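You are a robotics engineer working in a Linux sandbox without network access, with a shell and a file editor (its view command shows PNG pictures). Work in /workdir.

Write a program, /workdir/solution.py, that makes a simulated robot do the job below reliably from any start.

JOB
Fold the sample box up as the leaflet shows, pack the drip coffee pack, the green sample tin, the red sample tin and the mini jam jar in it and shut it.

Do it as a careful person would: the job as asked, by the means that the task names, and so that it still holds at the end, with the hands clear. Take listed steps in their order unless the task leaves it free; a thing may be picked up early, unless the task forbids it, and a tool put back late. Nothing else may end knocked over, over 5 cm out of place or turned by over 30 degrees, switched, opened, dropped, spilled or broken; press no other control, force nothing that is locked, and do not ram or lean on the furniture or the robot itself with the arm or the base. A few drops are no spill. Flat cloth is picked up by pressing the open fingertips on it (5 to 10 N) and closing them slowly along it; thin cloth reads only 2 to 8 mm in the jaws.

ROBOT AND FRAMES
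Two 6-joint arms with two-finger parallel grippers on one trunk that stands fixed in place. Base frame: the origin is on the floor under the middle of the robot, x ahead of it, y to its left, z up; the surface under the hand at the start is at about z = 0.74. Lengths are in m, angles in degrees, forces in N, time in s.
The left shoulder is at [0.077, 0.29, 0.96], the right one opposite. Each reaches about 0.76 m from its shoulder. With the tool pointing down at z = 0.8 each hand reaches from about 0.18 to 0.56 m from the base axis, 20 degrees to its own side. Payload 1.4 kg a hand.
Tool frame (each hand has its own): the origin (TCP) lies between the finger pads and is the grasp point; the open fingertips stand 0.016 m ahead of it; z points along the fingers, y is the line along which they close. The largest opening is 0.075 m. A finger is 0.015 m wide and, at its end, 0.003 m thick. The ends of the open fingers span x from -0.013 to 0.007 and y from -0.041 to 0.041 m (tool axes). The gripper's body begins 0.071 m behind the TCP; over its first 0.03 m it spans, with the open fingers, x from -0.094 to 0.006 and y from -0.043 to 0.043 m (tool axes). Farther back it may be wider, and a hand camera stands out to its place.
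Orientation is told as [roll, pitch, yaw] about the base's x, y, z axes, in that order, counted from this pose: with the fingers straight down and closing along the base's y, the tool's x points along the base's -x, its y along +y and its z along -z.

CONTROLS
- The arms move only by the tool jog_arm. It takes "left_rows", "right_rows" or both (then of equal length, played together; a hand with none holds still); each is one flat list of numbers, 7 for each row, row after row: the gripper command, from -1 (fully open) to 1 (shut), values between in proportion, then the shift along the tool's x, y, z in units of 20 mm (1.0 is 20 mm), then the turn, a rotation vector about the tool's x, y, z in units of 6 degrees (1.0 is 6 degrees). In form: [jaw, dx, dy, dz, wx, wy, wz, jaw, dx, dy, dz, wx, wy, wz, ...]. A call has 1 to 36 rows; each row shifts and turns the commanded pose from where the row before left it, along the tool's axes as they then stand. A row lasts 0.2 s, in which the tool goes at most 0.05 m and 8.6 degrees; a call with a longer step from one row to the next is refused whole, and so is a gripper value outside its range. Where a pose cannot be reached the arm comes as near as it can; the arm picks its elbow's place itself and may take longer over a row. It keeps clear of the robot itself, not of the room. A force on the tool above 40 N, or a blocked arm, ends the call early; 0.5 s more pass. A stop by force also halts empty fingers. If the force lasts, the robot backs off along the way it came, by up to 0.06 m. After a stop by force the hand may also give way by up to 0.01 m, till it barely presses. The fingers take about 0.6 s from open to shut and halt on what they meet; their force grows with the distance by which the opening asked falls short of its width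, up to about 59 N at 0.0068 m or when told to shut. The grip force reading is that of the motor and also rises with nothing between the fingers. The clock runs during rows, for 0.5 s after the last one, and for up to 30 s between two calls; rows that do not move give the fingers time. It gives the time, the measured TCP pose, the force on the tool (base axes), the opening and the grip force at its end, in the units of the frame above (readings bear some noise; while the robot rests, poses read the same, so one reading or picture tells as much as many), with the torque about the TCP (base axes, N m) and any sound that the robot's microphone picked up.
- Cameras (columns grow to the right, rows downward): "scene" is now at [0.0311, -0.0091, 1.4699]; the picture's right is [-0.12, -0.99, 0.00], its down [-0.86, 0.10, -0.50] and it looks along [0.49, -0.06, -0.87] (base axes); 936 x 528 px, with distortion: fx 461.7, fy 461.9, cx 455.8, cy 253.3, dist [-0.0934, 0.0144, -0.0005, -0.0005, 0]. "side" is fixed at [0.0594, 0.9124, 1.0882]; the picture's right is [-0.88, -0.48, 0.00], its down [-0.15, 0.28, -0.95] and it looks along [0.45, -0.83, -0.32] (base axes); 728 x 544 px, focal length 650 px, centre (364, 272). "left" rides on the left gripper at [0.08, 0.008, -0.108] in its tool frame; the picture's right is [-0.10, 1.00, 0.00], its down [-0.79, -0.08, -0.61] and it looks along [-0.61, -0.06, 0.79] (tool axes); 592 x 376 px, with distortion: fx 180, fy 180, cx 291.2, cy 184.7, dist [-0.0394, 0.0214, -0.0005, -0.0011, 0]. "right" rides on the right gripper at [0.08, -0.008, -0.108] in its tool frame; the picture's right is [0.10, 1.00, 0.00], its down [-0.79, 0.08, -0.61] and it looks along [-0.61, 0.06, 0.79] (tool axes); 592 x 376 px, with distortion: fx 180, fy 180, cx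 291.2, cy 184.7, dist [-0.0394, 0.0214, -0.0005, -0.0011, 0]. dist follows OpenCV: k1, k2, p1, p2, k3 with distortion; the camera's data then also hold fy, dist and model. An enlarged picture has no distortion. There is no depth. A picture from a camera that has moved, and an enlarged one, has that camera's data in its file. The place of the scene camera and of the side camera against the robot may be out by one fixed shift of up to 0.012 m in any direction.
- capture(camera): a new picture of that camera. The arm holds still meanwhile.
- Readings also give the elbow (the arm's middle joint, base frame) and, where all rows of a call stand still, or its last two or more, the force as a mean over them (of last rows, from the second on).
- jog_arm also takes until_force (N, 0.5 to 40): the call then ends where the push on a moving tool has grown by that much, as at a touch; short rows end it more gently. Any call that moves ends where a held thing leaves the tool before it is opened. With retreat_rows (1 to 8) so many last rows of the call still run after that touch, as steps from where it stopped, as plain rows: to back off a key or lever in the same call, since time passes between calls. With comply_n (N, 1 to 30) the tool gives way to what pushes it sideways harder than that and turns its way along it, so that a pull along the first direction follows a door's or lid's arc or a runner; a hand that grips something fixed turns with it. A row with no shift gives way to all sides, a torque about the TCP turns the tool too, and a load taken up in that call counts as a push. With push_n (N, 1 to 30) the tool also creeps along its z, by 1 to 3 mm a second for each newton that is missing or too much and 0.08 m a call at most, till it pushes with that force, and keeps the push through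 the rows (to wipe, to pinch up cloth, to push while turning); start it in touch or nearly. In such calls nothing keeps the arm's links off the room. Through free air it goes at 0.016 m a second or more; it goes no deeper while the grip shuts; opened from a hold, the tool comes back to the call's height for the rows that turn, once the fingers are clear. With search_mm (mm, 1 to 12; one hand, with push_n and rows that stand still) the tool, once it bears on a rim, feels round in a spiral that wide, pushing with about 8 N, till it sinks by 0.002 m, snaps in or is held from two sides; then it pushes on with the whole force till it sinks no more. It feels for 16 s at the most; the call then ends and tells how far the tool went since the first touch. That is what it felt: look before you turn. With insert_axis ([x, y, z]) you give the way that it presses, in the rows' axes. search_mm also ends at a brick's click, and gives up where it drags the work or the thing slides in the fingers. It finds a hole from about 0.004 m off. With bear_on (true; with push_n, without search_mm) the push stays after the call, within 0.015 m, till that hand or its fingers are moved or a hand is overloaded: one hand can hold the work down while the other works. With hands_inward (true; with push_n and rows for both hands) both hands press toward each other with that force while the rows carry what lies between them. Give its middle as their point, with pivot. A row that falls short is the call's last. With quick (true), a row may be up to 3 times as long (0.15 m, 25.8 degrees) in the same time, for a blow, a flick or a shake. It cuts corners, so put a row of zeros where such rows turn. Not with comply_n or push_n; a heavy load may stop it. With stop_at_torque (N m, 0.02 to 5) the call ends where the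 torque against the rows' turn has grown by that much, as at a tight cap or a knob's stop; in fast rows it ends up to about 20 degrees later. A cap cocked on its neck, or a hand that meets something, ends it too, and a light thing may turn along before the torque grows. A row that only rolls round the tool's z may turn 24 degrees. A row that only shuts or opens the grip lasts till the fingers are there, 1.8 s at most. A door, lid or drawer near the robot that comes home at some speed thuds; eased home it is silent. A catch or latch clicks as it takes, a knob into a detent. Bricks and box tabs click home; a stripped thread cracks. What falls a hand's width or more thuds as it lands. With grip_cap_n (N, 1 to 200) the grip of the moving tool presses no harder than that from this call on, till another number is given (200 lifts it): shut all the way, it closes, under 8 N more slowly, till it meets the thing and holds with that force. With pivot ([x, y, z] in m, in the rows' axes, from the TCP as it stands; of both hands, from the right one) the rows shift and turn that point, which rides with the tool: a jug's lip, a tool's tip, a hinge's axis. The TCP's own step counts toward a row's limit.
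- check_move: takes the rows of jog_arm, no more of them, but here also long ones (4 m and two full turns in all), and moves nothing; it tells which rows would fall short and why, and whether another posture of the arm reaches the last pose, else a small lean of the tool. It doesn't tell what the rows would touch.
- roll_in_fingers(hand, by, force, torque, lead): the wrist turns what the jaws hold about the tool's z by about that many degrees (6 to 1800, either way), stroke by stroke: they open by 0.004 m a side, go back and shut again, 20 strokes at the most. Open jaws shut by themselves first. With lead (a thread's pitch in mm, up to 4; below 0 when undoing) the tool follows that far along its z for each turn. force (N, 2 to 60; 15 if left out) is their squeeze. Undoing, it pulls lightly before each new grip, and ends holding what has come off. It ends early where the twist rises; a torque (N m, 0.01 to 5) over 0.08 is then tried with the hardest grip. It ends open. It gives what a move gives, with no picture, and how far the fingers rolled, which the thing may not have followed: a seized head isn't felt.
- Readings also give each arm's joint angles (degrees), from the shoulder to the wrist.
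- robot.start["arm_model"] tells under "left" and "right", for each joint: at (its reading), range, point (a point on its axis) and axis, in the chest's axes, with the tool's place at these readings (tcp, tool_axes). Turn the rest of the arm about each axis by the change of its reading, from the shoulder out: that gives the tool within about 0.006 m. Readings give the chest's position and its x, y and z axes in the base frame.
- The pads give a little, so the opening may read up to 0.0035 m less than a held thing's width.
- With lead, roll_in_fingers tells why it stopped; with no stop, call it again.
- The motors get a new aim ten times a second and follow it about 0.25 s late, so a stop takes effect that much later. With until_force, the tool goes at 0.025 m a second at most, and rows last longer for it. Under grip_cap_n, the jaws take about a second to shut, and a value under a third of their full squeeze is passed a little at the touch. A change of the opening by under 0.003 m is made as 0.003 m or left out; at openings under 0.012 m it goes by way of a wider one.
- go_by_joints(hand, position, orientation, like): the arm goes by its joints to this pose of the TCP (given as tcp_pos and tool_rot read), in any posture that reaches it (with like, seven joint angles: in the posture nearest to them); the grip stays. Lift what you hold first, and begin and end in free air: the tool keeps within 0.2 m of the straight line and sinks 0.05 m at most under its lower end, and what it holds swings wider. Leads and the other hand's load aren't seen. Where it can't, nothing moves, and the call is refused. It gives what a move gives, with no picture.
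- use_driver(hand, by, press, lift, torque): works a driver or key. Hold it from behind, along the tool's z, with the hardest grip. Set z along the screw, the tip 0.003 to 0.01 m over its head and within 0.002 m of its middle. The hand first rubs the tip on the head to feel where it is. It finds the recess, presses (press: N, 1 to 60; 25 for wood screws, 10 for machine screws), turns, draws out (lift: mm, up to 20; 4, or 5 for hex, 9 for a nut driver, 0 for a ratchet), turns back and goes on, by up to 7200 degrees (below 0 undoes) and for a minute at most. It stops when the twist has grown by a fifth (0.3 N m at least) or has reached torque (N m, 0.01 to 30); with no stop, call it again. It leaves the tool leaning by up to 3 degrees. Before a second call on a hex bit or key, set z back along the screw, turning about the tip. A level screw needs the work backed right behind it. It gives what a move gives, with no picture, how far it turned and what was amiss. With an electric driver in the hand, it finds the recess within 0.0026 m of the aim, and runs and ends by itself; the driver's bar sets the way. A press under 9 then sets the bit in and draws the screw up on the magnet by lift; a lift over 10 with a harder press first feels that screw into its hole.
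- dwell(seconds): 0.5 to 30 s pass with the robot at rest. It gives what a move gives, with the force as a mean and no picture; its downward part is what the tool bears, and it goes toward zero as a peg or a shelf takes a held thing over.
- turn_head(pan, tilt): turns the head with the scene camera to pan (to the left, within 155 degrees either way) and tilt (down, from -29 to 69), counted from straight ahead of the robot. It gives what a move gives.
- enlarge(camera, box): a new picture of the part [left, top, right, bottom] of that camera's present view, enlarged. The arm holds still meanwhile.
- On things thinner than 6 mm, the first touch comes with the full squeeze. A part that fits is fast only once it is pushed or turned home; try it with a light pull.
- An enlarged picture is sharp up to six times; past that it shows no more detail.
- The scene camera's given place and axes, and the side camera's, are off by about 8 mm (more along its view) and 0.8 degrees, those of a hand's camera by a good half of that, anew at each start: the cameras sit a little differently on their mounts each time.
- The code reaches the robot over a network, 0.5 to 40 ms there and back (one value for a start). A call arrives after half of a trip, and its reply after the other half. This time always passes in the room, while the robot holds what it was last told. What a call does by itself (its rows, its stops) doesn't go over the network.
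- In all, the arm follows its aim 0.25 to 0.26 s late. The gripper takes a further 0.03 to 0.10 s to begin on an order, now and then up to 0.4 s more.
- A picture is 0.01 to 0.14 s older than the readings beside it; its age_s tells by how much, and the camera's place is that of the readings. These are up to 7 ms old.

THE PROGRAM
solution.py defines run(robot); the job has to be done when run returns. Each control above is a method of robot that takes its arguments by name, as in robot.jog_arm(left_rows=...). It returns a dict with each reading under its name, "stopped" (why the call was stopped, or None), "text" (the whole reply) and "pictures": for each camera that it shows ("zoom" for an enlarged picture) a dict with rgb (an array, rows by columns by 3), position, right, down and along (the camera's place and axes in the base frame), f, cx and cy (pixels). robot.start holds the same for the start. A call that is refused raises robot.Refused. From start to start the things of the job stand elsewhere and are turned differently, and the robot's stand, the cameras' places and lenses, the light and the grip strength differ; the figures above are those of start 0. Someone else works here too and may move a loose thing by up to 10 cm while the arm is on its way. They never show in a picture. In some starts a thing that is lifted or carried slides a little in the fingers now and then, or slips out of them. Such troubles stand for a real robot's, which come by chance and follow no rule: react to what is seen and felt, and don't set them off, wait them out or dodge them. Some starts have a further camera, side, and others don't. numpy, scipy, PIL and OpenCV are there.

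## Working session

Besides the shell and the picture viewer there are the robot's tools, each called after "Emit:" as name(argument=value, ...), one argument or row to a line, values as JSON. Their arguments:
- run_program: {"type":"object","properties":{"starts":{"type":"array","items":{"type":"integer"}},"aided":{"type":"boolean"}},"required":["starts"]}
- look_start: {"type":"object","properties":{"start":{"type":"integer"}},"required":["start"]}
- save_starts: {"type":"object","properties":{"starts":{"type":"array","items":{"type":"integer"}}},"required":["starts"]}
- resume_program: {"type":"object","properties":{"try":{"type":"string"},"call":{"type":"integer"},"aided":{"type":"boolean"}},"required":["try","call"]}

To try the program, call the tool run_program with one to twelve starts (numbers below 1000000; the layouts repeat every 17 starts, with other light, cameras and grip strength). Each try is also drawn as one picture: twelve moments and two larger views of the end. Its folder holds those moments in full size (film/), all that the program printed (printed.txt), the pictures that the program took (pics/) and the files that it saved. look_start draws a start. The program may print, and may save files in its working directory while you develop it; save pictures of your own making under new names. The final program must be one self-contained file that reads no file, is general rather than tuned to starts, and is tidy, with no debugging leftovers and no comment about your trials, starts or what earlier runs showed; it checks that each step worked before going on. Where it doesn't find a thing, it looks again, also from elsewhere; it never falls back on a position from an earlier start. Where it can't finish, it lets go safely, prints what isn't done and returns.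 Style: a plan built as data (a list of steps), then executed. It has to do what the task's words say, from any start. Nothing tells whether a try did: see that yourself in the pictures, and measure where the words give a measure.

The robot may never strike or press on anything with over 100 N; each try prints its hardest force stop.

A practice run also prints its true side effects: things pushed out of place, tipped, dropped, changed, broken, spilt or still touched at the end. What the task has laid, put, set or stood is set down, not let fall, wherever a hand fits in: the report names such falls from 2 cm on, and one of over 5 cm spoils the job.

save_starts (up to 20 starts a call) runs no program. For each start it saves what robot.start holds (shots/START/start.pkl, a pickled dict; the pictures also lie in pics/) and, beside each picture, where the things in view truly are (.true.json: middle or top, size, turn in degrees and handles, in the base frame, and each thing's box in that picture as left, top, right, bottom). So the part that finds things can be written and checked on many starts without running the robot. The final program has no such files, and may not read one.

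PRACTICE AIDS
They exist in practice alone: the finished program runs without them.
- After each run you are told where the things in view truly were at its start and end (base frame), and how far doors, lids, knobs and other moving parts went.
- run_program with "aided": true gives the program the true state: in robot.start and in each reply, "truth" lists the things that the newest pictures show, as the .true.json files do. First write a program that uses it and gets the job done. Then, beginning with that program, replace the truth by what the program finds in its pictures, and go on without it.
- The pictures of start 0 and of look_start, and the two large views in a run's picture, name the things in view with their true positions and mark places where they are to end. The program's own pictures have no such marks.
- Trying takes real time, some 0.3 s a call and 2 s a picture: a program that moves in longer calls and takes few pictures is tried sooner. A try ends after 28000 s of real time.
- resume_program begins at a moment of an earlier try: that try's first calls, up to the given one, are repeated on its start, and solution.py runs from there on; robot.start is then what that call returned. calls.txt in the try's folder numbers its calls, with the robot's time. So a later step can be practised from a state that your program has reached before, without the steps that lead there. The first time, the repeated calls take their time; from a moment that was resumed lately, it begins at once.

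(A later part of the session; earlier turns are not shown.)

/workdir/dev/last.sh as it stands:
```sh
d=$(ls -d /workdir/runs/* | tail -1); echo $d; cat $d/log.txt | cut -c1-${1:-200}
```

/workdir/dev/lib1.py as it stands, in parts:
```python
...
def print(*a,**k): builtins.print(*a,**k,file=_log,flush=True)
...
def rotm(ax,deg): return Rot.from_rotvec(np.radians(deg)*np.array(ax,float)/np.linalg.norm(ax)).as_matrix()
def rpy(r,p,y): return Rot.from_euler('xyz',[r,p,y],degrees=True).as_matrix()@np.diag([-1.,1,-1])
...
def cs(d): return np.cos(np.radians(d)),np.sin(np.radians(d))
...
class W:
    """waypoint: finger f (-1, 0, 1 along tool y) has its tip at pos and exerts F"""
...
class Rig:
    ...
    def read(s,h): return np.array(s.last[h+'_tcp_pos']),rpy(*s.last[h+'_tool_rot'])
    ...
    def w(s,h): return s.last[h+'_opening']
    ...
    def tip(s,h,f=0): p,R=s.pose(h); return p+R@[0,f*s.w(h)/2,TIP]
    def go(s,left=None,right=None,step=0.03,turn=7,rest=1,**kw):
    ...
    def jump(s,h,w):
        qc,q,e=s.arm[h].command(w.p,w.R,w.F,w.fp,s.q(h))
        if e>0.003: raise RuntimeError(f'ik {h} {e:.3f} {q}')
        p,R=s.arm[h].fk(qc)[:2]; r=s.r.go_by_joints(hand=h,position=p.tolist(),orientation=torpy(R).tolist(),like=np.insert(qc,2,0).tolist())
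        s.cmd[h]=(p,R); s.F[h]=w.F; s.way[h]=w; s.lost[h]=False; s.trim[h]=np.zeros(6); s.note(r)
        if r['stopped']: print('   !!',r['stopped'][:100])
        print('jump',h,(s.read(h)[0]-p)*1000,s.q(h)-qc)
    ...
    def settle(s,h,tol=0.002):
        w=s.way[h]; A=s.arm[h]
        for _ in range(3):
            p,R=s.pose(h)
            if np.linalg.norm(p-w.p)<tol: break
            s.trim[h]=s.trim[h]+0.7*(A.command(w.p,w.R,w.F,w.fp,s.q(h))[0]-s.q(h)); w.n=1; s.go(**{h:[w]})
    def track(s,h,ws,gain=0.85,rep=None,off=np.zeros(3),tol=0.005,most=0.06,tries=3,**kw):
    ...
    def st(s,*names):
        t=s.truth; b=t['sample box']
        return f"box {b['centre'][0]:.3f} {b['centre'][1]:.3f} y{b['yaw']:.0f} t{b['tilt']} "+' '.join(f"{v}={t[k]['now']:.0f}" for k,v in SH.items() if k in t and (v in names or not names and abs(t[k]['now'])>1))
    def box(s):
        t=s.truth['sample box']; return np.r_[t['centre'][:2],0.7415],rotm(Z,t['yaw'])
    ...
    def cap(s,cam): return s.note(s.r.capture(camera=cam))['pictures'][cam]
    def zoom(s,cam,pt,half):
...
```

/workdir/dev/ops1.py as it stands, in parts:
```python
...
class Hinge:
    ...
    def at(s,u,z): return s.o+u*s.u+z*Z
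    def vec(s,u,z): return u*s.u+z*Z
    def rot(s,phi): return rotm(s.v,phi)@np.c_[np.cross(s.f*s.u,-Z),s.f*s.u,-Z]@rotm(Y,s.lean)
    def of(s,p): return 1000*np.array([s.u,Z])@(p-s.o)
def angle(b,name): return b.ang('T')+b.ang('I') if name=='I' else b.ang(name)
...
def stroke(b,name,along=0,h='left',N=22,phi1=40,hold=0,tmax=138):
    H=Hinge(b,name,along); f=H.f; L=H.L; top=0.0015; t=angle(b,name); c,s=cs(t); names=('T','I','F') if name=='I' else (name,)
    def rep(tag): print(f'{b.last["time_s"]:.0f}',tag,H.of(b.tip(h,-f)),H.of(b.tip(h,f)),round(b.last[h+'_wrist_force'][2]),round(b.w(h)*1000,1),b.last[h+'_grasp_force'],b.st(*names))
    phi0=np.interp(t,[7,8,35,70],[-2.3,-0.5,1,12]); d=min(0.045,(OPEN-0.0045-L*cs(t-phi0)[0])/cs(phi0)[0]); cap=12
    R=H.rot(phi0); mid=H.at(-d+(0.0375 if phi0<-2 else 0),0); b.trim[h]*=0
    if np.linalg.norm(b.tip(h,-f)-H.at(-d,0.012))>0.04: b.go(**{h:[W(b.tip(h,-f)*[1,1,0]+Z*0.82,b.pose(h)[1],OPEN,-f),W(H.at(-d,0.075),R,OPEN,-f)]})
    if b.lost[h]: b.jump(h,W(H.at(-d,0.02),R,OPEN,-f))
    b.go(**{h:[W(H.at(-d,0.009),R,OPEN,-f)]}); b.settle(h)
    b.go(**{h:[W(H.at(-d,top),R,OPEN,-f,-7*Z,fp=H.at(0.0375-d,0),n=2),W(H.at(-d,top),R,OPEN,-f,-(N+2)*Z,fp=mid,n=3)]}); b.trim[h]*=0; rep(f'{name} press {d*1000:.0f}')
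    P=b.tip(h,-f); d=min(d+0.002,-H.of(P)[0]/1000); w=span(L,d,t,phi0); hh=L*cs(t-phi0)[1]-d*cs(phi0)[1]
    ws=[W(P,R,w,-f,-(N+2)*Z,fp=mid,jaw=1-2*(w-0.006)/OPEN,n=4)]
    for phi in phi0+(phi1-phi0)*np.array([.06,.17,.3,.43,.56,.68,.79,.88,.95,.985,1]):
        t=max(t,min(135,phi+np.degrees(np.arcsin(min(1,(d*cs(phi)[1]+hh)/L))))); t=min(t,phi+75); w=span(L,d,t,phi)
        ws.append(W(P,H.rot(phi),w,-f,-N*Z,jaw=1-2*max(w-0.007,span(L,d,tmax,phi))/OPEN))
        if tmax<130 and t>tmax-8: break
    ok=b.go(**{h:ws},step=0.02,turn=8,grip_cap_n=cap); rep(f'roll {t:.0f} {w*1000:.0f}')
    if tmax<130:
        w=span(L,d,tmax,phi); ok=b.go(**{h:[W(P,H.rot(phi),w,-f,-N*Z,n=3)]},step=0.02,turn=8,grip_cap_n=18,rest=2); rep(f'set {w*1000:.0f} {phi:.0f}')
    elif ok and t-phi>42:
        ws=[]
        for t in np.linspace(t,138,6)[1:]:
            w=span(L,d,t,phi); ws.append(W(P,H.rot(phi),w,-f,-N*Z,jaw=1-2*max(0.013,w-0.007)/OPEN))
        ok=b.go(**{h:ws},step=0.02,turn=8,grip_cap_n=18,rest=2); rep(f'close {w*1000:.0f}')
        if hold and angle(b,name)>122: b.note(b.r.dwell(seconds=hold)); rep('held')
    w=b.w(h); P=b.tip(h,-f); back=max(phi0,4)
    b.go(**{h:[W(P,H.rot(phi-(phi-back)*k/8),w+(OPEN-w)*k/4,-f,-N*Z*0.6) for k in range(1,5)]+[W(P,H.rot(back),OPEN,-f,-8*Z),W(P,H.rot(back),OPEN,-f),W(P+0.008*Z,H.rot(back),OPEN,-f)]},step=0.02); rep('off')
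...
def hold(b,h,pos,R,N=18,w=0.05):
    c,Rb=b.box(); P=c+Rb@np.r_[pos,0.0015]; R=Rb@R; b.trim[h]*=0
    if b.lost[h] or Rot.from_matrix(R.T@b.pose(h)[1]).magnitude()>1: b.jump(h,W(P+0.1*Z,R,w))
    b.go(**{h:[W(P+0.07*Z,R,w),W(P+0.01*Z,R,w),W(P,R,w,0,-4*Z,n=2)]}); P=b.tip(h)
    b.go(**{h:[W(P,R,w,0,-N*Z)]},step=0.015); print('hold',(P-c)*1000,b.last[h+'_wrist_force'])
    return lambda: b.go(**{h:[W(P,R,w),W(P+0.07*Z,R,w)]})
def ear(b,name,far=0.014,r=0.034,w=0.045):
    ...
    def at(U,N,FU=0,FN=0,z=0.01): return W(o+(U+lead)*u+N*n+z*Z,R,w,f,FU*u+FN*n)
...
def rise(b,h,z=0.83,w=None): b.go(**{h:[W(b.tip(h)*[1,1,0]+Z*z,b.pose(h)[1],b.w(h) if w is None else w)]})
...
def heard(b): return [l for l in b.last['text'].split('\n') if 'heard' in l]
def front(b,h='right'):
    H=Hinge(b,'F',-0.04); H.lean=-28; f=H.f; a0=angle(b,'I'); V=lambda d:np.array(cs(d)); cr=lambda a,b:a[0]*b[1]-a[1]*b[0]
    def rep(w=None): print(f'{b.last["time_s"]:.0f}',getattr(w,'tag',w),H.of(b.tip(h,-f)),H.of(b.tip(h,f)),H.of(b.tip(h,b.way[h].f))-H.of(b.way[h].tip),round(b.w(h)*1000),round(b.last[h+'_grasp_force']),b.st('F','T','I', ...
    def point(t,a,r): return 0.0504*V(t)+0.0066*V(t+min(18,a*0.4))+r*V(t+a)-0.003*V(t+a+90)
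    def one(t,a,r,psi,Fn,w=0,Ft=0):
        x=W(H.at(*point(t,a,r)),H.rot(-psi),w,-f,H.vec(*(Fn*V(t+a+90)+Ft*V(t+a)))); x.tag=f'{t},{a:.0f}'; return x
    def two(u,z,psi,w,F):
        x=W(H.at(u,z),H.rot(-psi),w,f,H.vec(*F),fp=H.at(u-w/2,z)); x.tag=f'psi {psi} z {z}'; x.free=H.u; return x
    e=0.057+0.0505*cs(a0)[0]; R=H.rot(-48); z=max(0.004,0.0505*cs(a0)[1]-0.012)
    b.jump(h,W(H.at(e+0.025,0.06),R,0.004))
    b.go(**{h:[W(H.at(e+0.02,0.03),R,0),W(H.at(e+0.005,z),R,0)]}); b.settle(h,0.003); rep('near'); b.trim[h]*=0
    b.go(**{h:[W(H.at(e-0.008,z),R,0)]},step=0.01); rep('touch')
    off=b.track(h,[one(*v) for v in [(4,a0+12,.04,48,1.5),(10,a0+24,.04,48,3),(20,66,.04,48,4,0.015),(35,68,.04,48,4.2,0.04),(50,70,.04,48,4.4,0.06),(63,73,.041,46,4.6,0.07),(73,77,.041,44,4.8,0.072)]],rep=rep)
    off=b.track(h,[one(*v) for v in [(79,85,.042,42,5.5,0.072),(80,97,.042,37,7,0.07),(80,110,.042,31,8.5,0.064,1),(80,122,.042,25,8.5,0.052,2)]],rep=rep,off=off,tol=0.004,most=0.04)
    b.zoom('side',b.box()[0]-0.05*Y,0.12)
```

```bash
cd /workdir; sh dev/last.sh 160 | grep -v "^jump\| near \[" | head -70
```

```text
/workdir/runs/055_start12
resumed /workdir/runs/028_start12/rec.pkl (0.10000000000002274, 31)
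box 0.400 0.180 y2 t0 L=79 R=80 RFe=-1 LBe=-1 RBe=-1
176 90 [-14.8  31.3  19.9] box 0.367 0.201 y-4 t0 R=80 RFe=2
177 120 [-30.6  31.7  21. ] box 0.367 0.201 y-4 t0 R=80 RFe=2
179 off [28.6 33.3 64.6] box 0.366 0.201 y-5 t0 R=80 RFe=1
185 90 [-15.5  37.5  21.9] box 0.403 0.221 y2 t0 L=79 LFe=2
186 120 [-32.6  35.3  23.9] box 0.403 0.221 y2 t0 L=79 LFe=2
188 off [29.8 28.5 66.3] box 0.403 0.221 y2 t0 L=79 LFe=2
196 90 [-10.2  36.4  10.5] box 0.365 0.200 y5 t0 R=80 RBe=1
197 120 [-24.4  37.3   9.9] box 0.365 0.200 y5 t0 R=80 RBe=1
199 off [26.2 32.2 67. ] box 0.365 0.200 y5 t0 R=80 RBe=1
204 90 [-5.9 34.8 12.3] box 0.405 0.186 y3 t0 L=79 LBe=2
205 120 [-23.   33.3  12.5] box 0.405 0.186 y3 t0 L=79 LBe=2
207 off [28.2 28.  68.2] box 0.405 0.186 y3 t0 L=79 LBe=2
box 0.405 0.186 y3 t0 L=79 R=80 LFe=1 RFe=1 LBe=2 RBe=1
216 I press 17 [-16.7   3.1] [57.7  0.8] 24 74.4 0.1 box 0.405 0.186 y2 t0 F=-0 T=0 I=0
220 roll 37 69 [-14.7   4.2] [47.1 34.9] 22 69.0 0.0 box 0.405 0.184 y3 t0 F=-0 T=0 I=-0
221 set 69 26 [-14.7   4.2] [47.1 34.9] 21 69.0 0.1 box 0.405 0.184 y3 t0 F=-0 T=0 I=-0
224 off [-14.4  13.1] [60.2 18.4] -1 74.8 0.1 box 0.405 0.184 y2 t0 F=0 T=0 I=-0
228 I press 17 [-15.4   3.8] [59.2  1.6] 26 74.6 0.1 box 0.405 0.184 y2 t0 F=-0 T=0 I=-0
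232 roll 54 66 [-10.8   5.2] [34.7 42.5] 19 58.8 5.6 box 0.405 0.184 y2 t0 F=-0 T=29 I=23
233 set 59 40 [-10.9   4.9] [34.2 42.6] 22 58.8 5.6 box 0.405 0.184 y2 t0 F=-0 T=29 I=24
236 off [-11.3  12.6] [63.3 17.7] -1 74.8 0.0 box 0.404 0.184 y2 t0 F=0 T=10 I=7
hold [10.7 32.4  5.7] [0.5, -1.4, 20.3]
246 touch [99.4  5.3] [99.4  5.3] [2.2 1.3] 0 41 0.405 0.181 y2 t0 L=79 R=80 LFe=1 RFe=1 F=0 T=10 I=7 [0. 0.] []
247 4,29 [91.3 24.8] [91.3 24.8] [-0.5  0.1] 0 40 0.405 0.181 y2 t0 L=79 R=80 LFe=1 RFe=1 F=2 T=21 I=15 [0. 0.] []
248 10,41 [84.7 38.3] [84.7 38.3] [ 1.8 -2.7] 0 40 0.405 0.181 y2 t1 L=79 R=80 LFe=1 RFe=1 F=2 T=28 I=20 [ 0.4 -0.1] []
249 20,66 [62.9 53.2] [72.9 42.6] [ 4.5 -7.8] 15 0 0.404 0.181 y2 t1 L=79 R=80 LFe=2 RFe=1 F=2 T=57 I=23 [-1.1  2.2] []
250 20,66 [51.2 68.6] [61.4 57.4] [-7.1  7.6] 15 1 0.404 0.181 y2 t0 L=79 R=80 LFe=2 RFe=1 F=2 T=62 I=19 [-5.   8.8] []
251 20,66 [52.  68.9] [62.  57.5] [-6.3  7.9] 15 0 0.404 0.181 y2 t0 L=79 R=80 LFe=2 RFe=1 F=2 T=62 I=19 [1.1 2.3] []
252 35,68 [42.2 74.2] [68.7 43.9] [3.1 0.3] 40 1 0.404 0.181 y2 t0 L=79 R=80 LFe=2 RFe=1 F=2 T=53 I=16 [ 6.5 -4.4] []
253 50,70 [25.7 67.3] [67.3 23.8] [  8.3 -13.6] 60 1 0.404 0.181 y2 t0 L=79 R=80 LFe=2 RFe=1 F=2 T=42 I=13 [ 3.9 -4.7] []
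254 50,70 [23.4 67.2] [66.2 24.6] [  5.9 -13.6] 60 1 0.404 0.181 y2 t0 L=79 R=80 LFe=2 RFe=1 F=2 T=43 I=13 [-3.2  6.8] []
254 50,70 [20.7 71.3] [64.3 29.6] [ 3.2 -9.5] 60 1 0.404 0.181 y2 t0 L=79 R=80 LFe=2 RFe=2 F=2 T=50 I=13 [-8.2 18.4] []
256 63,73 [ 5.6 74.5] [59.7 29. ] [ 9.1 -7.6] 71 2 0.404 0.181 y2 t0 L=79 R=80 LFe=2 RFe=2 F=2 T=56 I=16 [-10.9  26.5] []
256 63,73 [ 2.7 73.8] [57.9 29.7] [ 6.2 -8.2] 71 2 0.404 0.181 y2 t0 L=79 R=80 LFe=2 RFe=2 F=2 T=60 I=16 [-18.6  33. ] []
257 63,73 [ 0. 74.] [56.2 31.1] [ 3.5 -8. ] 71 2 0.404 0.182 y2 t0 L=79 R=80 LFe=2 RFe=2 F=2 T=60 I=16 [-23.9  40. ] []
258 73,77 [-9.8 71.4] [48.8 32. ] [ 9.6 -6.5] 71 2 0.403 0.183 y1 t0 L=79 R=80 LFe=2 RFe=2 F=2 T=71 I=18 [-26.9  46.8] []
259 73,77 [-15.4  71.5] [43.4 32.3] [ 4.  -6.4] 71 2 0.403 0.183 y1 t0 L=79 R=80 LFe=2 RFe=2 F=2 T=83 I=18 [-32.6  48.7] []
260 73,77 [-15.4  71.5] [43.4 32.3] [ 4.  -6.4] 71 2 0.403 0.183 y1 t0 L=79 R=80 LFe=2 RFe=2 F=2 T=83 I=18 [-32.4  48.7] []
260 79,85 [-26.2  66.5] [33.7 29.1] [ 4.5 -4. ] 71 2 0.403 0.183 y1 t0 L=79 R=80 LFe=2 RFe=2 F=2 T=107 I=18 [-32.3  48.7] []
261 79,85 [-27.6  63.9] [30.5 24.4] [ 3.1 -6.6] 70 1 0.403 0.183 y1 t0 L=79 R=80 LFe=1 RFe=2 F=-0 T=119 I=18 [-22.1  31.9] []
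262 79,85 [-27.9  64.5] [30.1 24.6] [ 2.9 -6. ] 70 0 0.403 0.183 y1 t0 L=79 R=80 LFe=1 RFe=2 F=-0 T=120 I=18 [-21.1  32. ] []
263 80,97 [-30.4  60.4] [30.  24.7] [ 3.6 -1. ] 70 0 0.403 0.183 y1 t0 L=79 R=80 LFe=1 RFe=2 F=-0 T=120 I=18 [-20.3  32. ] []
264 80,97 [-32.4  57.3] [28.1 21.9] [ 1.5 -4. ] 70 0 0.403 0.183 y1 t0 L=79 R=80 LFe=1 RFe=2 F=-0 T=129 I=18 [-21.5  30.2] []
264 80,97 [-33.1  56.8] [27.4 21.3] [ 0.8 -4.6] 70 0 0.403 0.183 y1 t0 L=79 R=80 LFe=1 RFe=2 F=-0 T=131 I=18 [-20.4  30.2] []
265 80,110 [-28.   47.5] [30.2 20.9] [ 6.1 -4.3] 64 0 0.403 0.183 y1 t0 L=79 R=80 LFe=1 RFe=2 F=-0 T=131 I=16 [-18.9  30.5] []
266 80,110 [-28.3  45.9] [30.1 19.8] [ 5.7 -5.9] 64 0 0.403 0.183 y1 t0 L=79 R=80 LFe=1 RFe=2 F=-0 T=131 I=16 [-20.8  29.5] []
267 80,110 [-29.3  46.5] [29.  20.3] [ 4.7 -5.4] 64 0 0.403 0.183 y1 t0 L=79 R=80 LFe=1 RFe=2 F=-0 T=132 I=16 [-21.7  29.1] []
268 80,122 [-21.3  34.7] [28.4 19.3] [11.  -8.5] 52 0 0.403 0.183 y1 t0 L=79 R=80 LFe=1 RFe=2 F=-0 T=135 I=16 [-22.   28.8] []
269 80,122 [-22.7  34.9] [27.  19.9] [ 9.5 -8.3] 52 0 0.403 0.183 y1 t0 L=79 R=80 LFe=1 RFe=2 F=-0 T=135 I=16 [-24.3  28.1] []
270 80,122 [-23.3  33.7] [26.5 18.8] [ 8.9 -9.5] 52 0 0.403 0.183 y1 t0 L=79 R=80 LFe=1 RFe=2 F=-0 T=138 I=16 [-25.3  27.5] []
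```

```bash
cd /workdir; ls runs/030_start12; for r in 030 031 032 051; do echo == $r; [ -f runs/${r}_start12/solution.py ] && sed -n '/^def run/,$p' runs/${r}_start12/solution.py | cut -c1-260; done; cut -c1-130 runs/032_start12/log.txt | head -16
```

```text
calls.txt
film
film.png
log.txt
pics
printed.txt
rec.pkl
solution.py
== 030
def run(robot):
    b=Rig(robot,'/workdir/runs/021_start12/cal.pkl'); c,Rb=b.box()
    rise(b,'left')
    up=hold(b,'left',(0,0.135),rpy(0,0,0),w=0.075,N=20)
    ear(b,'RFe'); ear(b,'LFe'); b.zoom('side',b.box()[0],0.15)
    up(); up=hold(b,'right',(0,-0.15),rpy(0,-28,90),w=0.075,N=20)
    ear(b,'RBe'); ear(b,'LBe'); up()
    b.go(right=[W([0.3,-0.2,0.9],rpy(0,0,30))])
    b.cap('left'); b.zoom('side',b.box()[0],0.15); print(b.st())
== 031
def run(robot):
    b=Rig(robot,'/workdir/runs/021_start12/cal.pkl'); c,Rb=b.box()
    H=Hinge(b,'I',-0.015); b.jump('left',W(H.at(0.02,0.09),H.rot(0))); b.cap('left')
    fold(b,'I',18,-0.015); print(b.st()); rise(b,'left',0.84)
    up=hold(b,'left',(0,0.022),rpy(0,-38,-90),w=0.0,N=22); b.cap('side')
    front(b); up(); b.zoom('side',b.box()[0],0.15); print(b.st())
== 032
def run(robot):
    b=Rig(robot,'/workdir/runs/021_start12/cal.pkl'); c,Rb=b.box()
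    H=Hinge(b,'I',-0.015); b.jump('left',W(H.at(0.02,0.09),H.rot(0))); b.cap('left')
    fold(b,'I',9,-0.008,phi1=27); print(b.st()); rise(b,'left',0.84)
    up=hold(b,'left',(0,0.022),rpy(0,-38,-90),w=0.0,N=22); b.cap('side')
    front(b); up(); b.zoom('side',b.box()[0],0.15); print(b.st())
== 051
def run(robot):
    b=Rig(robot,'/workdir/runs/021_start12/cal.pkl'); rise(b,'left')
    hold(b,'left',(0.01,0.03),rotm(X,-10)@rpy(0,0,0),N=20,w=0.02)
    front(b)
resumed /workdir/runs/031_start12/rec.pkl (0.0, 0)
jump left [-1.6 -1.7  0.5] [ 0.2 -0.1  0.   0.1 -0.2  0.1]
239 I press 17 [-14.4   4. ] [60.   1.9] 25 74.4 0.0 box 0.400 0.180 y1 t0 F=-0 T=-0 I=0
243 roll 37 68 [-9.9  4.8] [45.6 32.6] 20 62.0 6.6 box 0.400 0.178 y2 t0 F=-0 T=18 I=19
246 off [-11.   12.8] [63.6 18.1] 0 74.8 0.0 box 0.400 0.178 y2 t0 F=0 T=2 I=3
249 I press 17 [-15.2   4.7] [59.4  2.7] 26 74.6 0.0 box 0.400 0.178 y2 t0 F=-0 T=2 I=3
253 roll 43 67 [-10.3   5.1] [43.8 32.9] 18 60.8 7.0 box 0.400 0.176 y2 t0 F=-0 T=19 I=24
256 off [-11.2  13.3] [63.6 18.7] -1 75.0 0.1 box 0.400 0.176 y1 t0 F=0 T=4 I=6
box 0.400 0.176 y1 t0 L=72 R=73 LFe=83 RFe=86 LBe=87 RBe=87 T=4 I=6
jump left [-0.4 -0.4 -2. ] [ 0.1  0.4 -0.1 -0.   0.2  0.3]
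hold [ 0.4 22.2  6.9] [1.2, -0.6, 21.2]
jump right [3.2 0.9 3.9] [ 0.1 -0.5 -0.5  0.4  0.3 -0.4]
265 near [111.8   4.5] [111.8   4.5] 0 41.7 box 0.399 0.177 y1 t0 L=72 R=73 LFe=83 RFe=86 F=0 T=4 I=6
267 touch [100.6   3.6] [100.6   3.6] 0 41.9 box 0.399 0.177 y1 t0 L=72 R=73 LFe=83 RFe=86 F=-0 T=5 I=7
270 40 [48.5 72.6] [48.5 72.6] 0 42.1 box 0.399 0.178 y1 t0 L=72 R=73 LFe=83 RFe=86 F=47 T=14 I=16
272 78 [-2.4 59.8] [34.2 33.9] 45 0.0 box 0.399 0.178 y1 t0 L=72 R=73 LFe=101 RFe=102 F=94 T=8 I=9
```

```bash
cd /workdir; python - <<'E'
s=open('dev/ops1.py').read()
old=s[s.index("def front("):]
new='''class Front:
    def __init__(s,b,h='right'):
        s.b=b; s.h=h; s.H=Hinge(b,'F',-0.04); s.H.lean=-28
    def rep(s,w=None):
        b,h,H,f=s.b,s.h,s.H,s.H.f
        print(f'{b.last["time_s"]:.0f}',getattr(w,'tag',w),H.of(b.tip(h,-f)).round(),H.of(b.tip(h,f)).round(),(H.of(b.tip(h,b.way[h].f))-H.of(b.way[h].tip)).round(),round(b.w(h)*1000),round(b.last[h+'_grasp_force']),b.st('F','T','I','L','R','LFe','RFe')[18:],H.of(H.o+getattr(w,'off',0)).round(),*heard(b))
    def one(s,t,a,r,psi,Fn,w=0,Ft=0):
        V=lambda d:np.array(cs(d)); H=s.H
        p=0.0504*V(t)+0.0066*V(t+min(90,max(a/2,a-18)))+r*V(t+a)-0.003*V(t+a+90)
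        x=W(H.at(*p),H.rot(-psi),w,-H.f,H.vec(*(Fn*V(t+a+90)+Ft*V(t+a)))); x.tag=f'{t},{a:.0f}'; return x
    def under(s):
        b,h,H=s.b,s.h,s.H; a0=angle(b,'I'); e=0.057+0.0505*cs(a0)[0]; R=H.rot(-48); z=max(0.003,0.0505*cs(a0)[1]-0.012)
        b.jump(h,W(H.at(e+0.025,0.06),R,0.004))
        b.go(**{h:[W(H.at(e+0.02,0.03),R,0),W(H.at(e+0.005,z),R,0)]}); b.settle(h,0.003); s.rep('near'); b.trim[h]*=0
        b.go(**{h:[W(H.at(e-0.008,z),R,0)]},step=0.01); s.rep('touch')
    def crease(s):
        return s.b.track(s.h,[s.one(*v) for v in [(0,25,.04,48,4),(0,42,.036,48,7),(0,60,.034,48,6.5),(0,72,.034,48,6)]],rep=s.rep)
    def sweep(s):
        b,h=s.b,s.h
        off=b.track(h,[s.one(*v) for v in [(8,55,.038,48,3),(20,64,.039,48,4,0.015),(35,68,.04,48,4.2,0.04),(50,70,.04,48,4.4,0.06),(63,73,.041,46,4.6,0.07),(73,77,.041,44,4.8,0.072)]],rep=s.rep,most=0.03)
        off=b.track(h,[s.one(*v) for v in [(79,85,.042,42,5.5,0.072),(80,97,.042,37,7,0.07),(80,110,.042,31,8.5,0.064,1),(80,122,.042,25,8.5,0.052,2)]],rep=s.rep,off=off,tol=0.004,most=0.04)
        b.zoom('side',b.box()[0]-0.05*Y,0.12)
'''
s=s.replace(old,new)
open('dev/ops1.py','w').write(s)
E
cat > /tmp/body.py <<'E'
def run(robot):
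    b=Rig(robot,'/workdir/runs/021_start12/cal.pkl')
    rise(b,'left')
    up=hold(b,'left',(0,0.135),rpy(0,0,0),w=0.075,N=20)
    ear(b,'RFe'); ear(b,'LFe')
    up(); up=hold(b,'right',(0,-0.15),rpy(0,-28,90),w=0.075,N=20)
    ear(b,'RBe'); ear(b,'LBe'); up()
    b.go(right=[W([0.3,-0.2,0.9],rpy(0,0,30))]); b.cap('left'); print(b.st())
    H=Hinge(b,'I',-0.015); b.jump('left',W(H.at(0.02,0.09),H.rot(0))); b.cap('left')
    stroke(b,'I',-0.008,phi1=27); rise(b,'left',0.84); print(b.st())
    up=hold(b,'left',(0.03,-0.105),rotm(X,-25)@rpy(0,0,0),N=16,w=0.02)
    f=Front(b); f.under(); f.crease()
E
cat dev/lib1.py dev/ops1.py /tmp/body.py > solution.py; python dev/mock.py 12 0.4 0.18
```

```text
ok 76.90000000000003
```

Emit:
resume_program(
  try="055_start12",
  call=93,
  aided=true,
)

```text
start 12: the program ran to its end; ended at 248 s after 52 calls; force stops 0; side effects: sb box front is still touched; sb box right front ear is still touched; picture: runs/056_start12/film.png
truly, at the start (base frame, m): sample box middle [0.353, 0.104, 0.741], turned 1.0 degrees; drip coffee pack middle [0.291, -0.306, 0.754], turned -16.0 degrees; sample box inside top [0.353, 0.105, 0.743], turned 1.0 degrees; sample tin middle [0.35, -0.15, 0.754], turned 6.0 degrees; sample tin middle [0.428, -0.322, 0.754], turned -27.0 degrees; mini jam jar middle [0.236, -0.138, 0.757], turned -81.0 degrees; sample box left front ear middle [0.244, -0.004, 0.741], turned to -0.0 degrees (shut 90.0, open 0.0); sample box left side middle [0.242, 0.101, 0.741], turned to 0.0 degrees (shut 90.0, open 0.0); sample box front wall middle [0.356, -0.001, 0.741], turned to -0.0 degrees (shut 90.0, open 0.0); sample box wall top middle [0.356, -0.029, 0.741], turned to -0.0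 degrees (shut 90.0, open 0.0); sample box inner wall middle [0.357, -0.057, 0.741], turned to -0.0 degrees (shut 90.0, open 0.0); sample box left back ear middle [0.24, 0.205, 0.741], turned to 0.0 degrees (shut 90.0, open 0.0); sample box back wall middle [0.351, 0.208, 0.741], turned to -0.0 degrees (shut 90.0, open 0.0); sample box right front ear middle [0.467, 0.001, 0.741], turned to -0.0 degrees (shut 90.0, open 0.0); sample box right side middle [0.465, 0.106, 0.741], turned to 0.0 degrees (shut 90.0, open 0.0); sample box right back ear middle [0.463, 0.21, 0.741], turned to 0.0 degrees (shut 90.0, open 0.0)
truly, at the end (base frame, m): sample box middle [0.399, 0.178, 0.742], turned 0.0 degrees; drip coffee pack middle [0.291, -0.306, 0.754], turned -16.0 degrees; sample box inside top [0.399, 0.18, 0.743], turned 0.0 degrees; sample tin middle [0.35, -0.15, 0.754], turned 6.0 degrees; sample tin middle [0.428, -0.322, 0.754], turned -27.0 degrees; mini jam jar middle [0.236, -0.138, 0.757], turned -81.0 degrees; sample box front wall middle [0.398, 0.074, 0.741], turned to 0.0 degrees (shut 90.0, open 0.0); sample box right front ear middle [0.463, 0.097, 0.773], turned to 80.0 degrees (shut 90.0, open 0.0); sample box wall top middle [0.398, 0.046, 0.742], turned to 0.1 degrees (shut 90.0, open 0.0); sample box inner wall middle [0.397, 0.018, 0.742], turned to -0.2 degrees (shut 90.0, open 0.0); sample box left front ear middle [0.33, 0.089, 0.772], turned to 61.1 degrees (shut 90.0, open 0.0); sample box right side middle [0.491, 0.177, 0.766], turned to 75.4 degrees (shut 90.0, open 0.0); sample box left side middle [0.306, 0.179, 0.766], turned to 75.8 degrees (shut 90.0, open 0.0); sample box right back ear middle [0.467, 0.265, 0.772], turned to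 65.2 degrees (shut 90.0, open 0.0); sample box back wall middle [0.399, 0.282, 0.742], turned to -0.1 degrees (shut 90.0, open 0.0); sample box left back ear middle [0.331, 0.266, 0.772], turned to 65.5 degrees (shut 90.0, open 0.0)
truly, parts that move: sample box left front ear turns from 90 (shut) to 0 (open) degrees: -0 at the start, -1 to 120.8 on the way, 61.1 at the end; sample box left side turns from 90 (shut) to 0 (open) degrees: 0 at the start, 0 to 83.8 on the way, 75.8 at the end; sample box front wall turns from 90 (shut) to 0 (open) degrees: -0 at the start, -0.3 to 0.1 on the way, 0 at the end; sample box wall top turns from 90 (shut) to 0 (open) degrees: -0 at the start, -0.2 to 0.4 on the way, 0.1 at the end; sample box inner wall turns from 90 (shut) to 0 (open) degrees: -0 at the start, -0.2 to 0.2 on the way, -0.2 at the end; sample box left back ear turns from 90 (shut) to 0 (open) degrees: 0 at the start, -1.1 to 128.6 on the way, 65.5 at the end; sample box back wall turns from 90 (shut) to 0 (open) degrees: -0 at the start, -0.1 to 2.2 on the way, -0.1 at the end; sample box right front ear turns from 90 (shut) to 0 (open) degrees: -0 at the start, -1.2 to 119.8 on the way, 80 at the end
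```

```bash
cd /workdir; sh dev/last.sh 160 | grep -v "^jump\| near \[\| 90 \[" | head -50
```

```text
/workdir/runs/056_start12
resumed /workdir/runs/055_start12/rec.pkl (0.0, 0)
hold [ -3.8 134.6   3.8] [-1.9, -0.6, 17.5]
179 120 [-16.1  28.4  17. ] box 0.396 0.182 y0 t2 R=83 RFe=120
181 off [29.2 32.  63.7] box 0.396 0.181 y0 t0 R=83 RFe=61
187 120 [-24.   34.6  18.9] box 0.396 0.181 y0 t1 L=81 LFe=121
189 off [30.1 27.4 65.9] box 0.396 0.181 y0 t0 L=81 LFe=61
hold [  -2.8 -152.4    5.9] [2.9, 2.7, 19.5]
202 120 [-19.9  34.1   9.9] box 0.396 0.181 y0 t0 R=78 RBe=129
204 off [27.1 32.3 65.6] box 0.396 0.181 y0 t0 R=76 RBe=65
209 120 [-19.1  33.4  12. ] box 0.396 0.181 y0 t0 L=80 LBe=129
211 off [27.3 27.8 67.5] box 0.396 0.181 y0 t0 L=76 LBe=66
box 0.396 0.181 y0 t0 L=76 R=76 LFe=61 RFe=61 LBe=66 RBe=65
223 I press 17 [-14.5   4. ] [60.  2.] 26 74.6 0.1 box 0.396 0.181 y0 t0 F=-0 T=-0 I=0
227 roll 37 68 [-11.5   4.4] [43.9 32.6] 20 62.2 0.0 box 0.396 0.179 y0 t0 F=-0 T=0 I=-0
230 off [-14.3  10.7] [60.3 15.9] -2 74.8 0.1 box 0.396 0.179 y0 t0 F=0 T=0 I=-0
box 0.396 0.179 y0 t0 L=76 R=76 LFe=61 RFe=61 LBe=66 RBe=65
hold [  31.3 -101.7   12. ] [-1.2, -0.1, 15.2]
239 touch [110.   3.] [110.   3.] [10. -0.] 0 45  t0 L=76 R=75 LFe=61 RFe=80 F=0 T=0 I=-0 [0. 0.]
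240 0,25 [79. 39.] [79. 39.] [-15.  23.] 0 45  t0 L=76 R=75 LFe=61 RFe=80 F=0 T=0 I=-0 [0. 0.]
241 0,25 [88. 24.] [88. 24.] [-6.  8.] 0 45  t0 L=76 R=75 LFe=61 RFe=80 F=0 T=0 I=-0 [ 13. -20.]
242 0,25 [93. 16.] [93. 16.] [-1.  1.] 0 45  t0 L=76 R=75 LFe=61 RFe=80 F=0 T=0 I=-0 [ 18. -27.]
243 0,42 [75. 39.] [75. 39.] [-11.  15.] 0 46  t0 L=76 R=75 LFe=61 RFe=80 F=0 T=0 I=-0 [ 19. -28.]
244 0,42 [81. 30.] [81. 30.] [-4.  5.] 0 46  t0 L=76 R=75 LFe=61 RFe=80 F=0 T=0 I=-0 [ 28. -40.]
245 0,42 [84. 27.] [84. 27.] [-1.  2.] 0 45  t0 L=76 R=75 LFe=61 RFe=80 F=0 T=0 I=-0 [ 31. -45.]
245 0,60 [79. 20.] [79. 20.] [  4. -12.] 0 45  t0 L=76 R=75 LFe=61 RFe=80 F=0 T=0 I=-0 [ 32. -46.]
246 0,60 [76. 31.] [76. 31.] [ 1. -2.] 0 44  t0 L=76 R=75 LFe=61 RFe=80 F=0 T=0 I=-0 [ 28. -36.]
247 0,72 [71. 29.] [71. 29.] [ 3. -8.] 0 45  t0 L=76 R=75 LFe=61 RFe=80 F=0 T=0 I=-0 [ 28. -35.]
248 0,72 [68. 36.] [68. 36.] [ 0. -1.] 0 44  t0 L=76 R=75 LFe=61 RFe=80 F=0 T=0 I=-0 [ 25. -28.]
```

```bash
cd /workdir; python - <<'E'
s=open('dev/ops1.py').read()
s=s.replace("""    ws=[W(P,R,w,-f,-(N+2)*Z,fp=mid,jaw=1-2*(w-0.006)/OPEN,n=4)]
""","""    b.go(**{h:[W(P,R,w,-f,-(N+2)*Z,fp=mid,jaw=1-2*(w-0.006)/OPEN,n=4)]},rest=3,grip_cap_n=cap); rep(f'shut {w*1000:.0f}'); ws=[]
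""")
s=s.replace("[(0,25,.04,48,4),(0,42,.036,48,7),(0,60,.034,48,6.5),(0,72,.034,48,6)]","[(1,25,.036,48,4),(2,42,.03,48,8),(2,60,.028,48,7.5),(2,72,.028,48,7)]")
open('dev/ops1.py','w').write(s)
E
cat > /tmp/body.py <<'E'
def run(robot):
    b=Rig(robot,'/workdir/runs/021_start12/cal.pkl')
    rise(b,'left'); up=hold(b,'right',(0,-0.15),rpy(0,-28,90),w=0.075,N=20)
    ear(b,'RBe'); ear(b,'LBe'); up()
    b.go(right=[W([0.3,-0.2,0.9],rpy(0,0,30))]); b.cap('left'); print(b.st())
    H=Hinge(b,'I',-0.015); b.jump('left',W(H.at(0.02,0.09),H.rot(0))); b.cap('left')
    stroke(b,'I',-0.008,phi1=31); rise(b,'left',0.84); print(b.st())
    if angle(b,'I')<4: return
    up=hold(b,'left',(0.01,0.03),rotm(X,-10)@rpy(0,0,0),N=20,w=0.02)
    f=Front(b); f.under(); f.crease()
E
cat dev/lib1.py dev/ops1.py /tmp/body.py > solution.py; python dev/mock.py 12 0.4 0.18
```

```text
ok 40.7
```

Emit:
resume_program(
  try="056_start12",
  call=93,
  aided=true,
)

```text
start 12: the program ran to its end; ended at 229 s after 44 calls; force stops 0; side effects: sb box is still touched; sb box inner is still touched; picture: runs/057_start12/film.png
truly, at the start (base frame, m): sample box middle [0.353, 0.104, 0.741], turned 1.0 degrees; drip coffee pack middle [0.291, -0.306, 0.754], turned -16.0 degrees; sample box inside top [0.353, 0.105, 0.743], turned 1.0 degrees; sample tin middle [0.35, -0.15, 0.754], turned 6.0 degrees; sample tin middle [0.428, -0.322, 0.754], turned -27.0 degrees; mini jam jar middle [0.236, -0.138, 0.757], turned -81.0 degrees; sample box left front ear middle [0.244, -0.004, 0.741], turned to -0.0 degrees (shut 90.0, open 0.0); sample box left side middle [0.242, 0.101, 0.741], turned to 0.0 degrees (shut 90.0, open 0.0); sample box front wall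 middle [0.356, -0.001, 0.741], turned to -0.0 degrees (shut 90.0, open 0.0); sample box wall top middle [0.356, -0.029, 0.741], turned to -0.0 degrees (shut 90.0, open 0.0); sample box inner wall middle [0.357, -0.057, 0.741], turned to -0.0 degrees (shut 90.0, open 0.0); sample box left back ear middle [0.24, 0.205, 0.741], turned to 0.0 degrees (shut 90.0, open 0.0); sample box back wall middle [0.351, 0.208, 0.741], turned to -0.0 degrees (shut 90.0, open 0.0); sample box right front ear middle [0.467, 0.001, 0.741], turned to -0.0 degrees (shut 90.0, open 0.0); sample box right side middle [0.465, 0.106, 0.741], turned to 0.0 degrees (shut 90.0, open 0.0); sample box right back ear middle [0.463, 0.21, 0.741], turned to 0.0 degrees (shut 90.0, open 0.0)
truly, at the end (base frame, m): sample box middle [0.401, 0.18, 0.742], turned 1.0 degrees; drip coffee pack middle [0.291, -0.306, 0.754], turned -16.0 degrees; sample box inside top [0.4, 0.181, 0.743], turned 1.0 degrees; sample tin middle [0.35, -0.15, 0.754], turned 6.0 degrees; sample tin middle [0.428, -0.322, 0.754], turned -27.0 degrees; mini jam jar middle [0.236, -0.138, 0.757], turned -81.0 degrees; sample box inner wall middle [0.403, 0.032, 0.769], turned to 11.0 degrees (shut 90.0, open 0.0); sample box wall top middle [0.403, 0.048, 0.746], turned to 43.3 degrees (shut 90.0, open 0.0); sample box back wall middle [0.399, 0.284, 0.741], turned to 0.1 degrees (shut 90.0, open 0.0); sample box left front ear middle [0.308, 0.073, 0.766], turned to -1.0 degrees (shut 90.0, open 0.0); sample box right back ear middle [0.467, 0.269, 0.772], turned to 64.7 degrees (shut 90.0, open 0.0); sample box front wall middle [0.402, 0.075, 0.743], turned to 2.1 degrees (shut 90.0, open 0.0); sample box left back ear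 middle [0.33, 0.265, 0.773], turned to 66.5 degrees (shut 90.0, open 0.0); sample box right side middle [0.493, 0.181, 0.766], turned to 75.9 degrees (shut 90.0, open 0.0); sample box left side middle [0.307, 0.178, 0.766], turned to 73.7 degrees (shut 90.0, open 0.0); sample box right front ear middle [0.496, 0.076, 0.766], turned to -1.1 degrees (shut 90.0, open 0.0)
truly, parts that move: sample box left front ear turns from 90 (shut) to 0 (open) degrees: -0 at the start, -1 to -0 on the way, -1 at the end; sample box left side turns from 90 (shut) to 0 (open) degrees: 0 at the start, 0 to 82.4 on the way, 73.7 at the end; sample box front wall turns from 90 (shut) to 0 (open) degrees: -0 at the start, -0 to 2.1 on the way, 2.1 at the end; sample box wall top turns from 90 (shut) to 0 (open) degrees: -0 at the start, -0.2 to 46.2 on the way, 43.3 at the end; sample box inner wall turns from 90 (shut) to 0 (open) degrees: -0 at the start, -0 to 16.1 on the way, 11 at the end; sample box left back ear turns from 90 (shut) to 0 (open) degrees: 0 at the start, -1.1 to 130.9 on the way, 66.5 at the end; sample box back wall turns from 90 (shut) to 0 (open) degrees: -0 at the start, -0.2 to 0.2 on the way, 0.1 at the end; sample box right front ear turns from 90 (shut) to 0 (open) degrees: -0 at the start, -1.2 to -0 on the way, -1.1 at the end
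```

```bash
cd /workdir; sh dev/last.sh 160 | grep -v "^jump\| near \[" | head -50
```

```text
/workdir/runs/057_start12
resumed /workdir/runs/056_start12/rec.pkl (0.0, 0)
hold [   2.1 -151.5    6.2] [0.0, 2.0, 19.6]
180 90 [-4.4 33.9 10.6] box 0.400 0.180 y2 t0 R=81 RBe=100
181 120 [-19.6  34.7  10.5] box 0.400 0.180 y2 t0 R=80 RBe=127
183 off [26.2 31.4 65.1] box 0.400 0.180 y2 t0 R=76 RBe=65
187 90 [-4.6 34.1 11.7] box 0.400 0.180 y2 t0 L=82 LBe=104
189 120 [-20.9  33.8  12.1] box 0.400 0.180 y2 t0 L=78 LBe=131
191 off [27.6 27.7 67.8] box 0.400 0.180 y2 t0 L=74 LBe=67
box 0.400 0.180 y1 t0 L=74 R=76 RFe=-1 LBe=67 RBe=65
202 I press 17 [-15.6   4.1] [58.8  2. ] 25 74.4 0.0 box 0.400 0.180 y1 t0 F=-0 T=-0 I=0
204 shut 71 [-13.4   3.3] [56.5  1.2] 23 70.0 8.8 box 0.400 0.178 y2 t0 F=-0 T=0 I=0
207 roll 43 68 [-10.6   4.8] [42.5 36.2] 20 61.6 6.6 box 0.400 0.178 y2 t0 F=-0 T=26 I=16
210 off [-12.8  11.6] [61.8 16.9] -1 74.8 0.1 box 0.400 0.178 y1 t0 F=0 T=6 I=1
box 0.400 0.178 y1 t0 L=74 R=76 RFe=-1 LBe=67 RBe=65 T=6
hold [ 8.7 30.5  5.9] [0.4, -0.2, 19.6]
220 touch [107.   3.] [107.   3.] [ 8. -0.] 0 45  t0 L=74 R=76 LFe=-1 RFe=-1 F=-0 T=6 I=1 [0. 0.]
221 1,25 [100.  16.] [100.  16.] [9. 0.] 0 45  t0 L=74 R=76 LFe=-1 RFe=-1 F=1 T=14 I=7 [0. 0.]
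222 1,25 [82. 26.] [82. 26.] [-8. 11.] 0 45  t0 L=74 R=76 LFe=-1 RFe=-1 F=2 T=27 I=15 [-8. -0.]
222 1,25 [82. 23.] [82. 23.] [-8.  8.] 0 45  t0 L=74 R=76 LFe=-1 RFe=-1 F=2 T=26 I=14 [ -1. -10.]
223 2,42 [70. 34.] [70. 34.] [-10.  11.] 0 45  t0 L=74 R=76 LFe=-1 RFe=-1 F=2 T=46 I=16 [  6. -16.]
224 2,42 [71. 34.] [71. 34.] [-9. 11.] 0 46  t0 L=74 R=76 LFe=-1 RFe=-1 F=2 T=46 I=14 [ 15. -25.]
225 2,42 [75. 30.] [75. 30.] [-5.  7.] 0 46  t0 L=74 R=76 LFe=-1 RFe=-1 F=2 T=41 I=12 [ 22. -34.]
226 2,60 [74. 25.] [74. 25.] [ 3. -5.] 0 46  t0 L=74 R=76 LFe=-1 RFe=-1 F=2 T=37 I=10 [ 27. -40.]
226 2,60 [74. 23.] [74. 23.] [ 3. -6.] 0 45  t0 L=74 R=76 LFe=-1 RFe=-1 F=2 T=35 I=9 [ 24. -36.]
227 2,60 [73. 23.] [73. 23.] [ 3. -7.] 0 45  t0 L=74 R=76 LFe=-1 RFe=-1 F=2 T=35 I=9 [ 22. -30.]
228 2,72 [71. 23.] [71. 23.] [  6. -10.] 0 45  t0 L=74 R=76 LFe=-1 RFe=-1 F=2 T=38 I=10 [ 20. -25.]
228 2,72 [68. 25.] [68. 25.] [ 4. -8.] 0 45  t0 L=74 R=76 LFe=-1 RFe=-1 F=2 T=42 I=10 [ 14. -16.]
229 2,72 [68. 26.] [68. 26.] [ 3. -7.] 0 45  t0 L=74 R=76 LFe=-1 RFe=-1 F=2 T=43 I=11 [11. -9.]
```

```bash
cd /workdir; python - <<'E'
s=open('dev/ops1.py').read()
s=s.replace("""        return s.b.track(s.h,[s.one(*v) for v in [(1,25,.036,48,4),(2,42,.03,48,8),(2,60,.028,48,7.5),(2,72,.028,48,7)]],rep=s.rep)
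""","""        H=s.H; R=H.rot(-48)
        s.b.go(**{s.h:[W(H.at(0.088,0.016),R,0,0,H.vec(-2,3)),W(H.at(0.076,0.028),R,0,0,H.vec(-4,4)),W(H.at(0.066,0.034),R,0,0,H.vec(-5,3))]},step=0.01); s.rep('creased')
    def leave(s):
        H=s.H; R=H.rot(-48); s.b.go(**{s.h:[W(H.at(0.1,0.02),R,0),W(H.at(0.135,0.02),R,0),W(H.at(0.135,0.09),R,0)]}); s.rep('left')
""")
open('dev/ops1.py','w').write(s)
E
cat > /tmp/body.py <<'E'
def run(robot):
    b=Rig(robot,'/workdir/runs/021_start12/cal.pkl')
    f=Front(b); f.crease(); f.leave(); b.lost['right']=True
    ear(b,'RFe'); ear(b,'LFe'); print(b.st())
    f=Front(b); f.under(); f.sweep()
E
cat dev/lib1.py dev/ops1.py /tmp/body.py > solution.py; grep -n "22[01]\.[0-9] s" runs/057_start12/calls.txt
```

```text
126:126 220.8 s jog_arm
127:127 221.5 s jog_arm
```

Emit:
resume_program(
  try="057_start12",
  call=125,
  aided=true,
)

```text
start 12: the program ran to its end; ended at 269 s after 44 calls; force stops 1, the hardest at 40 N; side effects: sb box is still touched; sb box inner is still touched; picture: runs/058_start12/film.png
truly, at the start (base frame, m): sample box middle [0.353, 0.104, 0.741], turned 1.0 degrees; drip coffee pack middle [0.291, -0.306, 0.754], turned -16.0 degrees; sample box inside top [0.353, 0.105, 0.743], turned 1.0 degrees; sample tin middle [0.35, -0.15, 0.754], turned 6.0 degrees; sample tin middle [0.428, -0.322, 0.754], turned -27.0 degrees; mini jam jar middle [0.236, -0.138, 0.757], turned -81.0 degrees; sample box left front ear middle [0.244, -0.004, 0.741], turned to -0.0 degrees (shut 90.0, open 0.0); sample box left side middle [0.242, 0.101, 0.741], turned to 0.0 degrees (shut 90.0, open 0.0); sample box front wall middle [0.356, -0.001, 0.741], turned to -0.0 degrees (shut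 90.0, open 0.0); sample box wall top middle [0.356, -0.029, 0.741], turned to -0.0 degrees (shut 90.0, open 0.0); sample box inner wall middle [0.357, -0.057, 0.741], turned to -0.0 degrees (shut 90.0, open 0.0); sample box left back ear middle [0.24, 0.205, 0.741], turned to 0.0 degrees (shut 90.0, open 0.0); sample box back wall middle [0.351, 0.208, 0.741], turned to -0.0 degrees (shut 90.0, open 0.0); sample box right front ear middle [0.467, 0.001, 0.741], turned to -0.0 degrees (shut 90.0, open 0.0); sample box right side middle [0.465, 0.106, 0.741], turned to 0.0 degrees (shut 90.0, open 0.0); sample box right back ear middle [0.463, 0.21, 0.741], turned to 0.0 degrees (shut 90.0, open 0.0)
truly, at the end (base frame, m): sample box middle [0.396, 0.181, 0.741], turned -3.0 degrees; drip coffee pack middle [0.291, -0.306, 0.754], turned -16.0 degrees; sample box inside top [0.396, 0.182, 0.743], turned -3.0 degrees; sample tin middle [0.35, -0.15, 0.754], turned 6.0 degrees; sample tin middle [0.428, -0.322, 0.754], turned -27.0 degrees; mini jam jar middle [0.236, -0.138, 0.757], turned -81.0 degrees; sample box left front ear middle [0.301, 0.08, 0.766], turned to 1.3 degrees (shut 90.0, open 0.0); sample box inner wall middle [0.391, 0.082, 0.75], turned to 9.1 degrees (shut 90.0, open 0.0); sample box front wall middle [0.391, 0.076, 0.741], turned to -0.0 degrees (shut 90.0, open 0.0); sample box back wall middle [0.4, 0.285, 0.742], turned to 0.0 degrees (shut 90.0, open 0.0); sample box wall top middle [0.39, 0.055, 0.743], turned to 157.5 degrees (shut 90.0, open 0.0); sample box right back ear middle [0.465, 0.265, 0.77], turned to 64.6 degrees (shut 90.0, open 0.0); sample box right side middle [0.486, 0.176, 0.766], turned to 80.4 degrees (shut 90.0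, open 0.0); sample box left back ear middle [0.334, 0.27, 0.771], turned to 66.4 degrees (shut 90.0, open 0.0); sample box left side middle [0.305, 0.185, 0.766], turned to 79.1 degrees (shut 90.0, open 0.0); sample box right front ear middle [0.481, 0.072, 0.766], turned to 1.2 degrees (shut 90.0, open 0.0)
truly, parts that move: sample box left front ear turns from 90 (shut) to 0 (open) degrees: -0 at the start, -3.1 to 1.3 on the way, 1.3 at the end; sample box left side turns from 90 (shut) to 0 (open) degrees: 0 at the start, 0 to 136 on the way, 79.1 at the end; sample box front wall turns from 90 (shut) to 0 (open) degrees: -0 at the start, -0 to 2.3 on the way, -0 at the end; sample box wall top turns from 90 (shut) to 0 (open) degrees: -0 at the start, -0.2 to 157.5 on the way, 157.5 at the end; sample box inner wall turns from 90 (shut) to 0 (open) degrees: -0 at the start, -0 to 16.1 on the way, 9.1 at the end; sample box left back ear turns from 90 (shut) to 0 (open) degrees: 0 at the start, -3 to 130.9 on the way, 66.4 at the end; sample box back wall turns from 90 (shut) to 0 (open) degrees: -0 at the start, -0.2 to 0.1 on the way, 0 at the end; sample box right front ear turns from 90 (shut) to 0 (open) degrees: -0 at the start, -1.3 to 1.2 on the way, 1.2 at the end
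```

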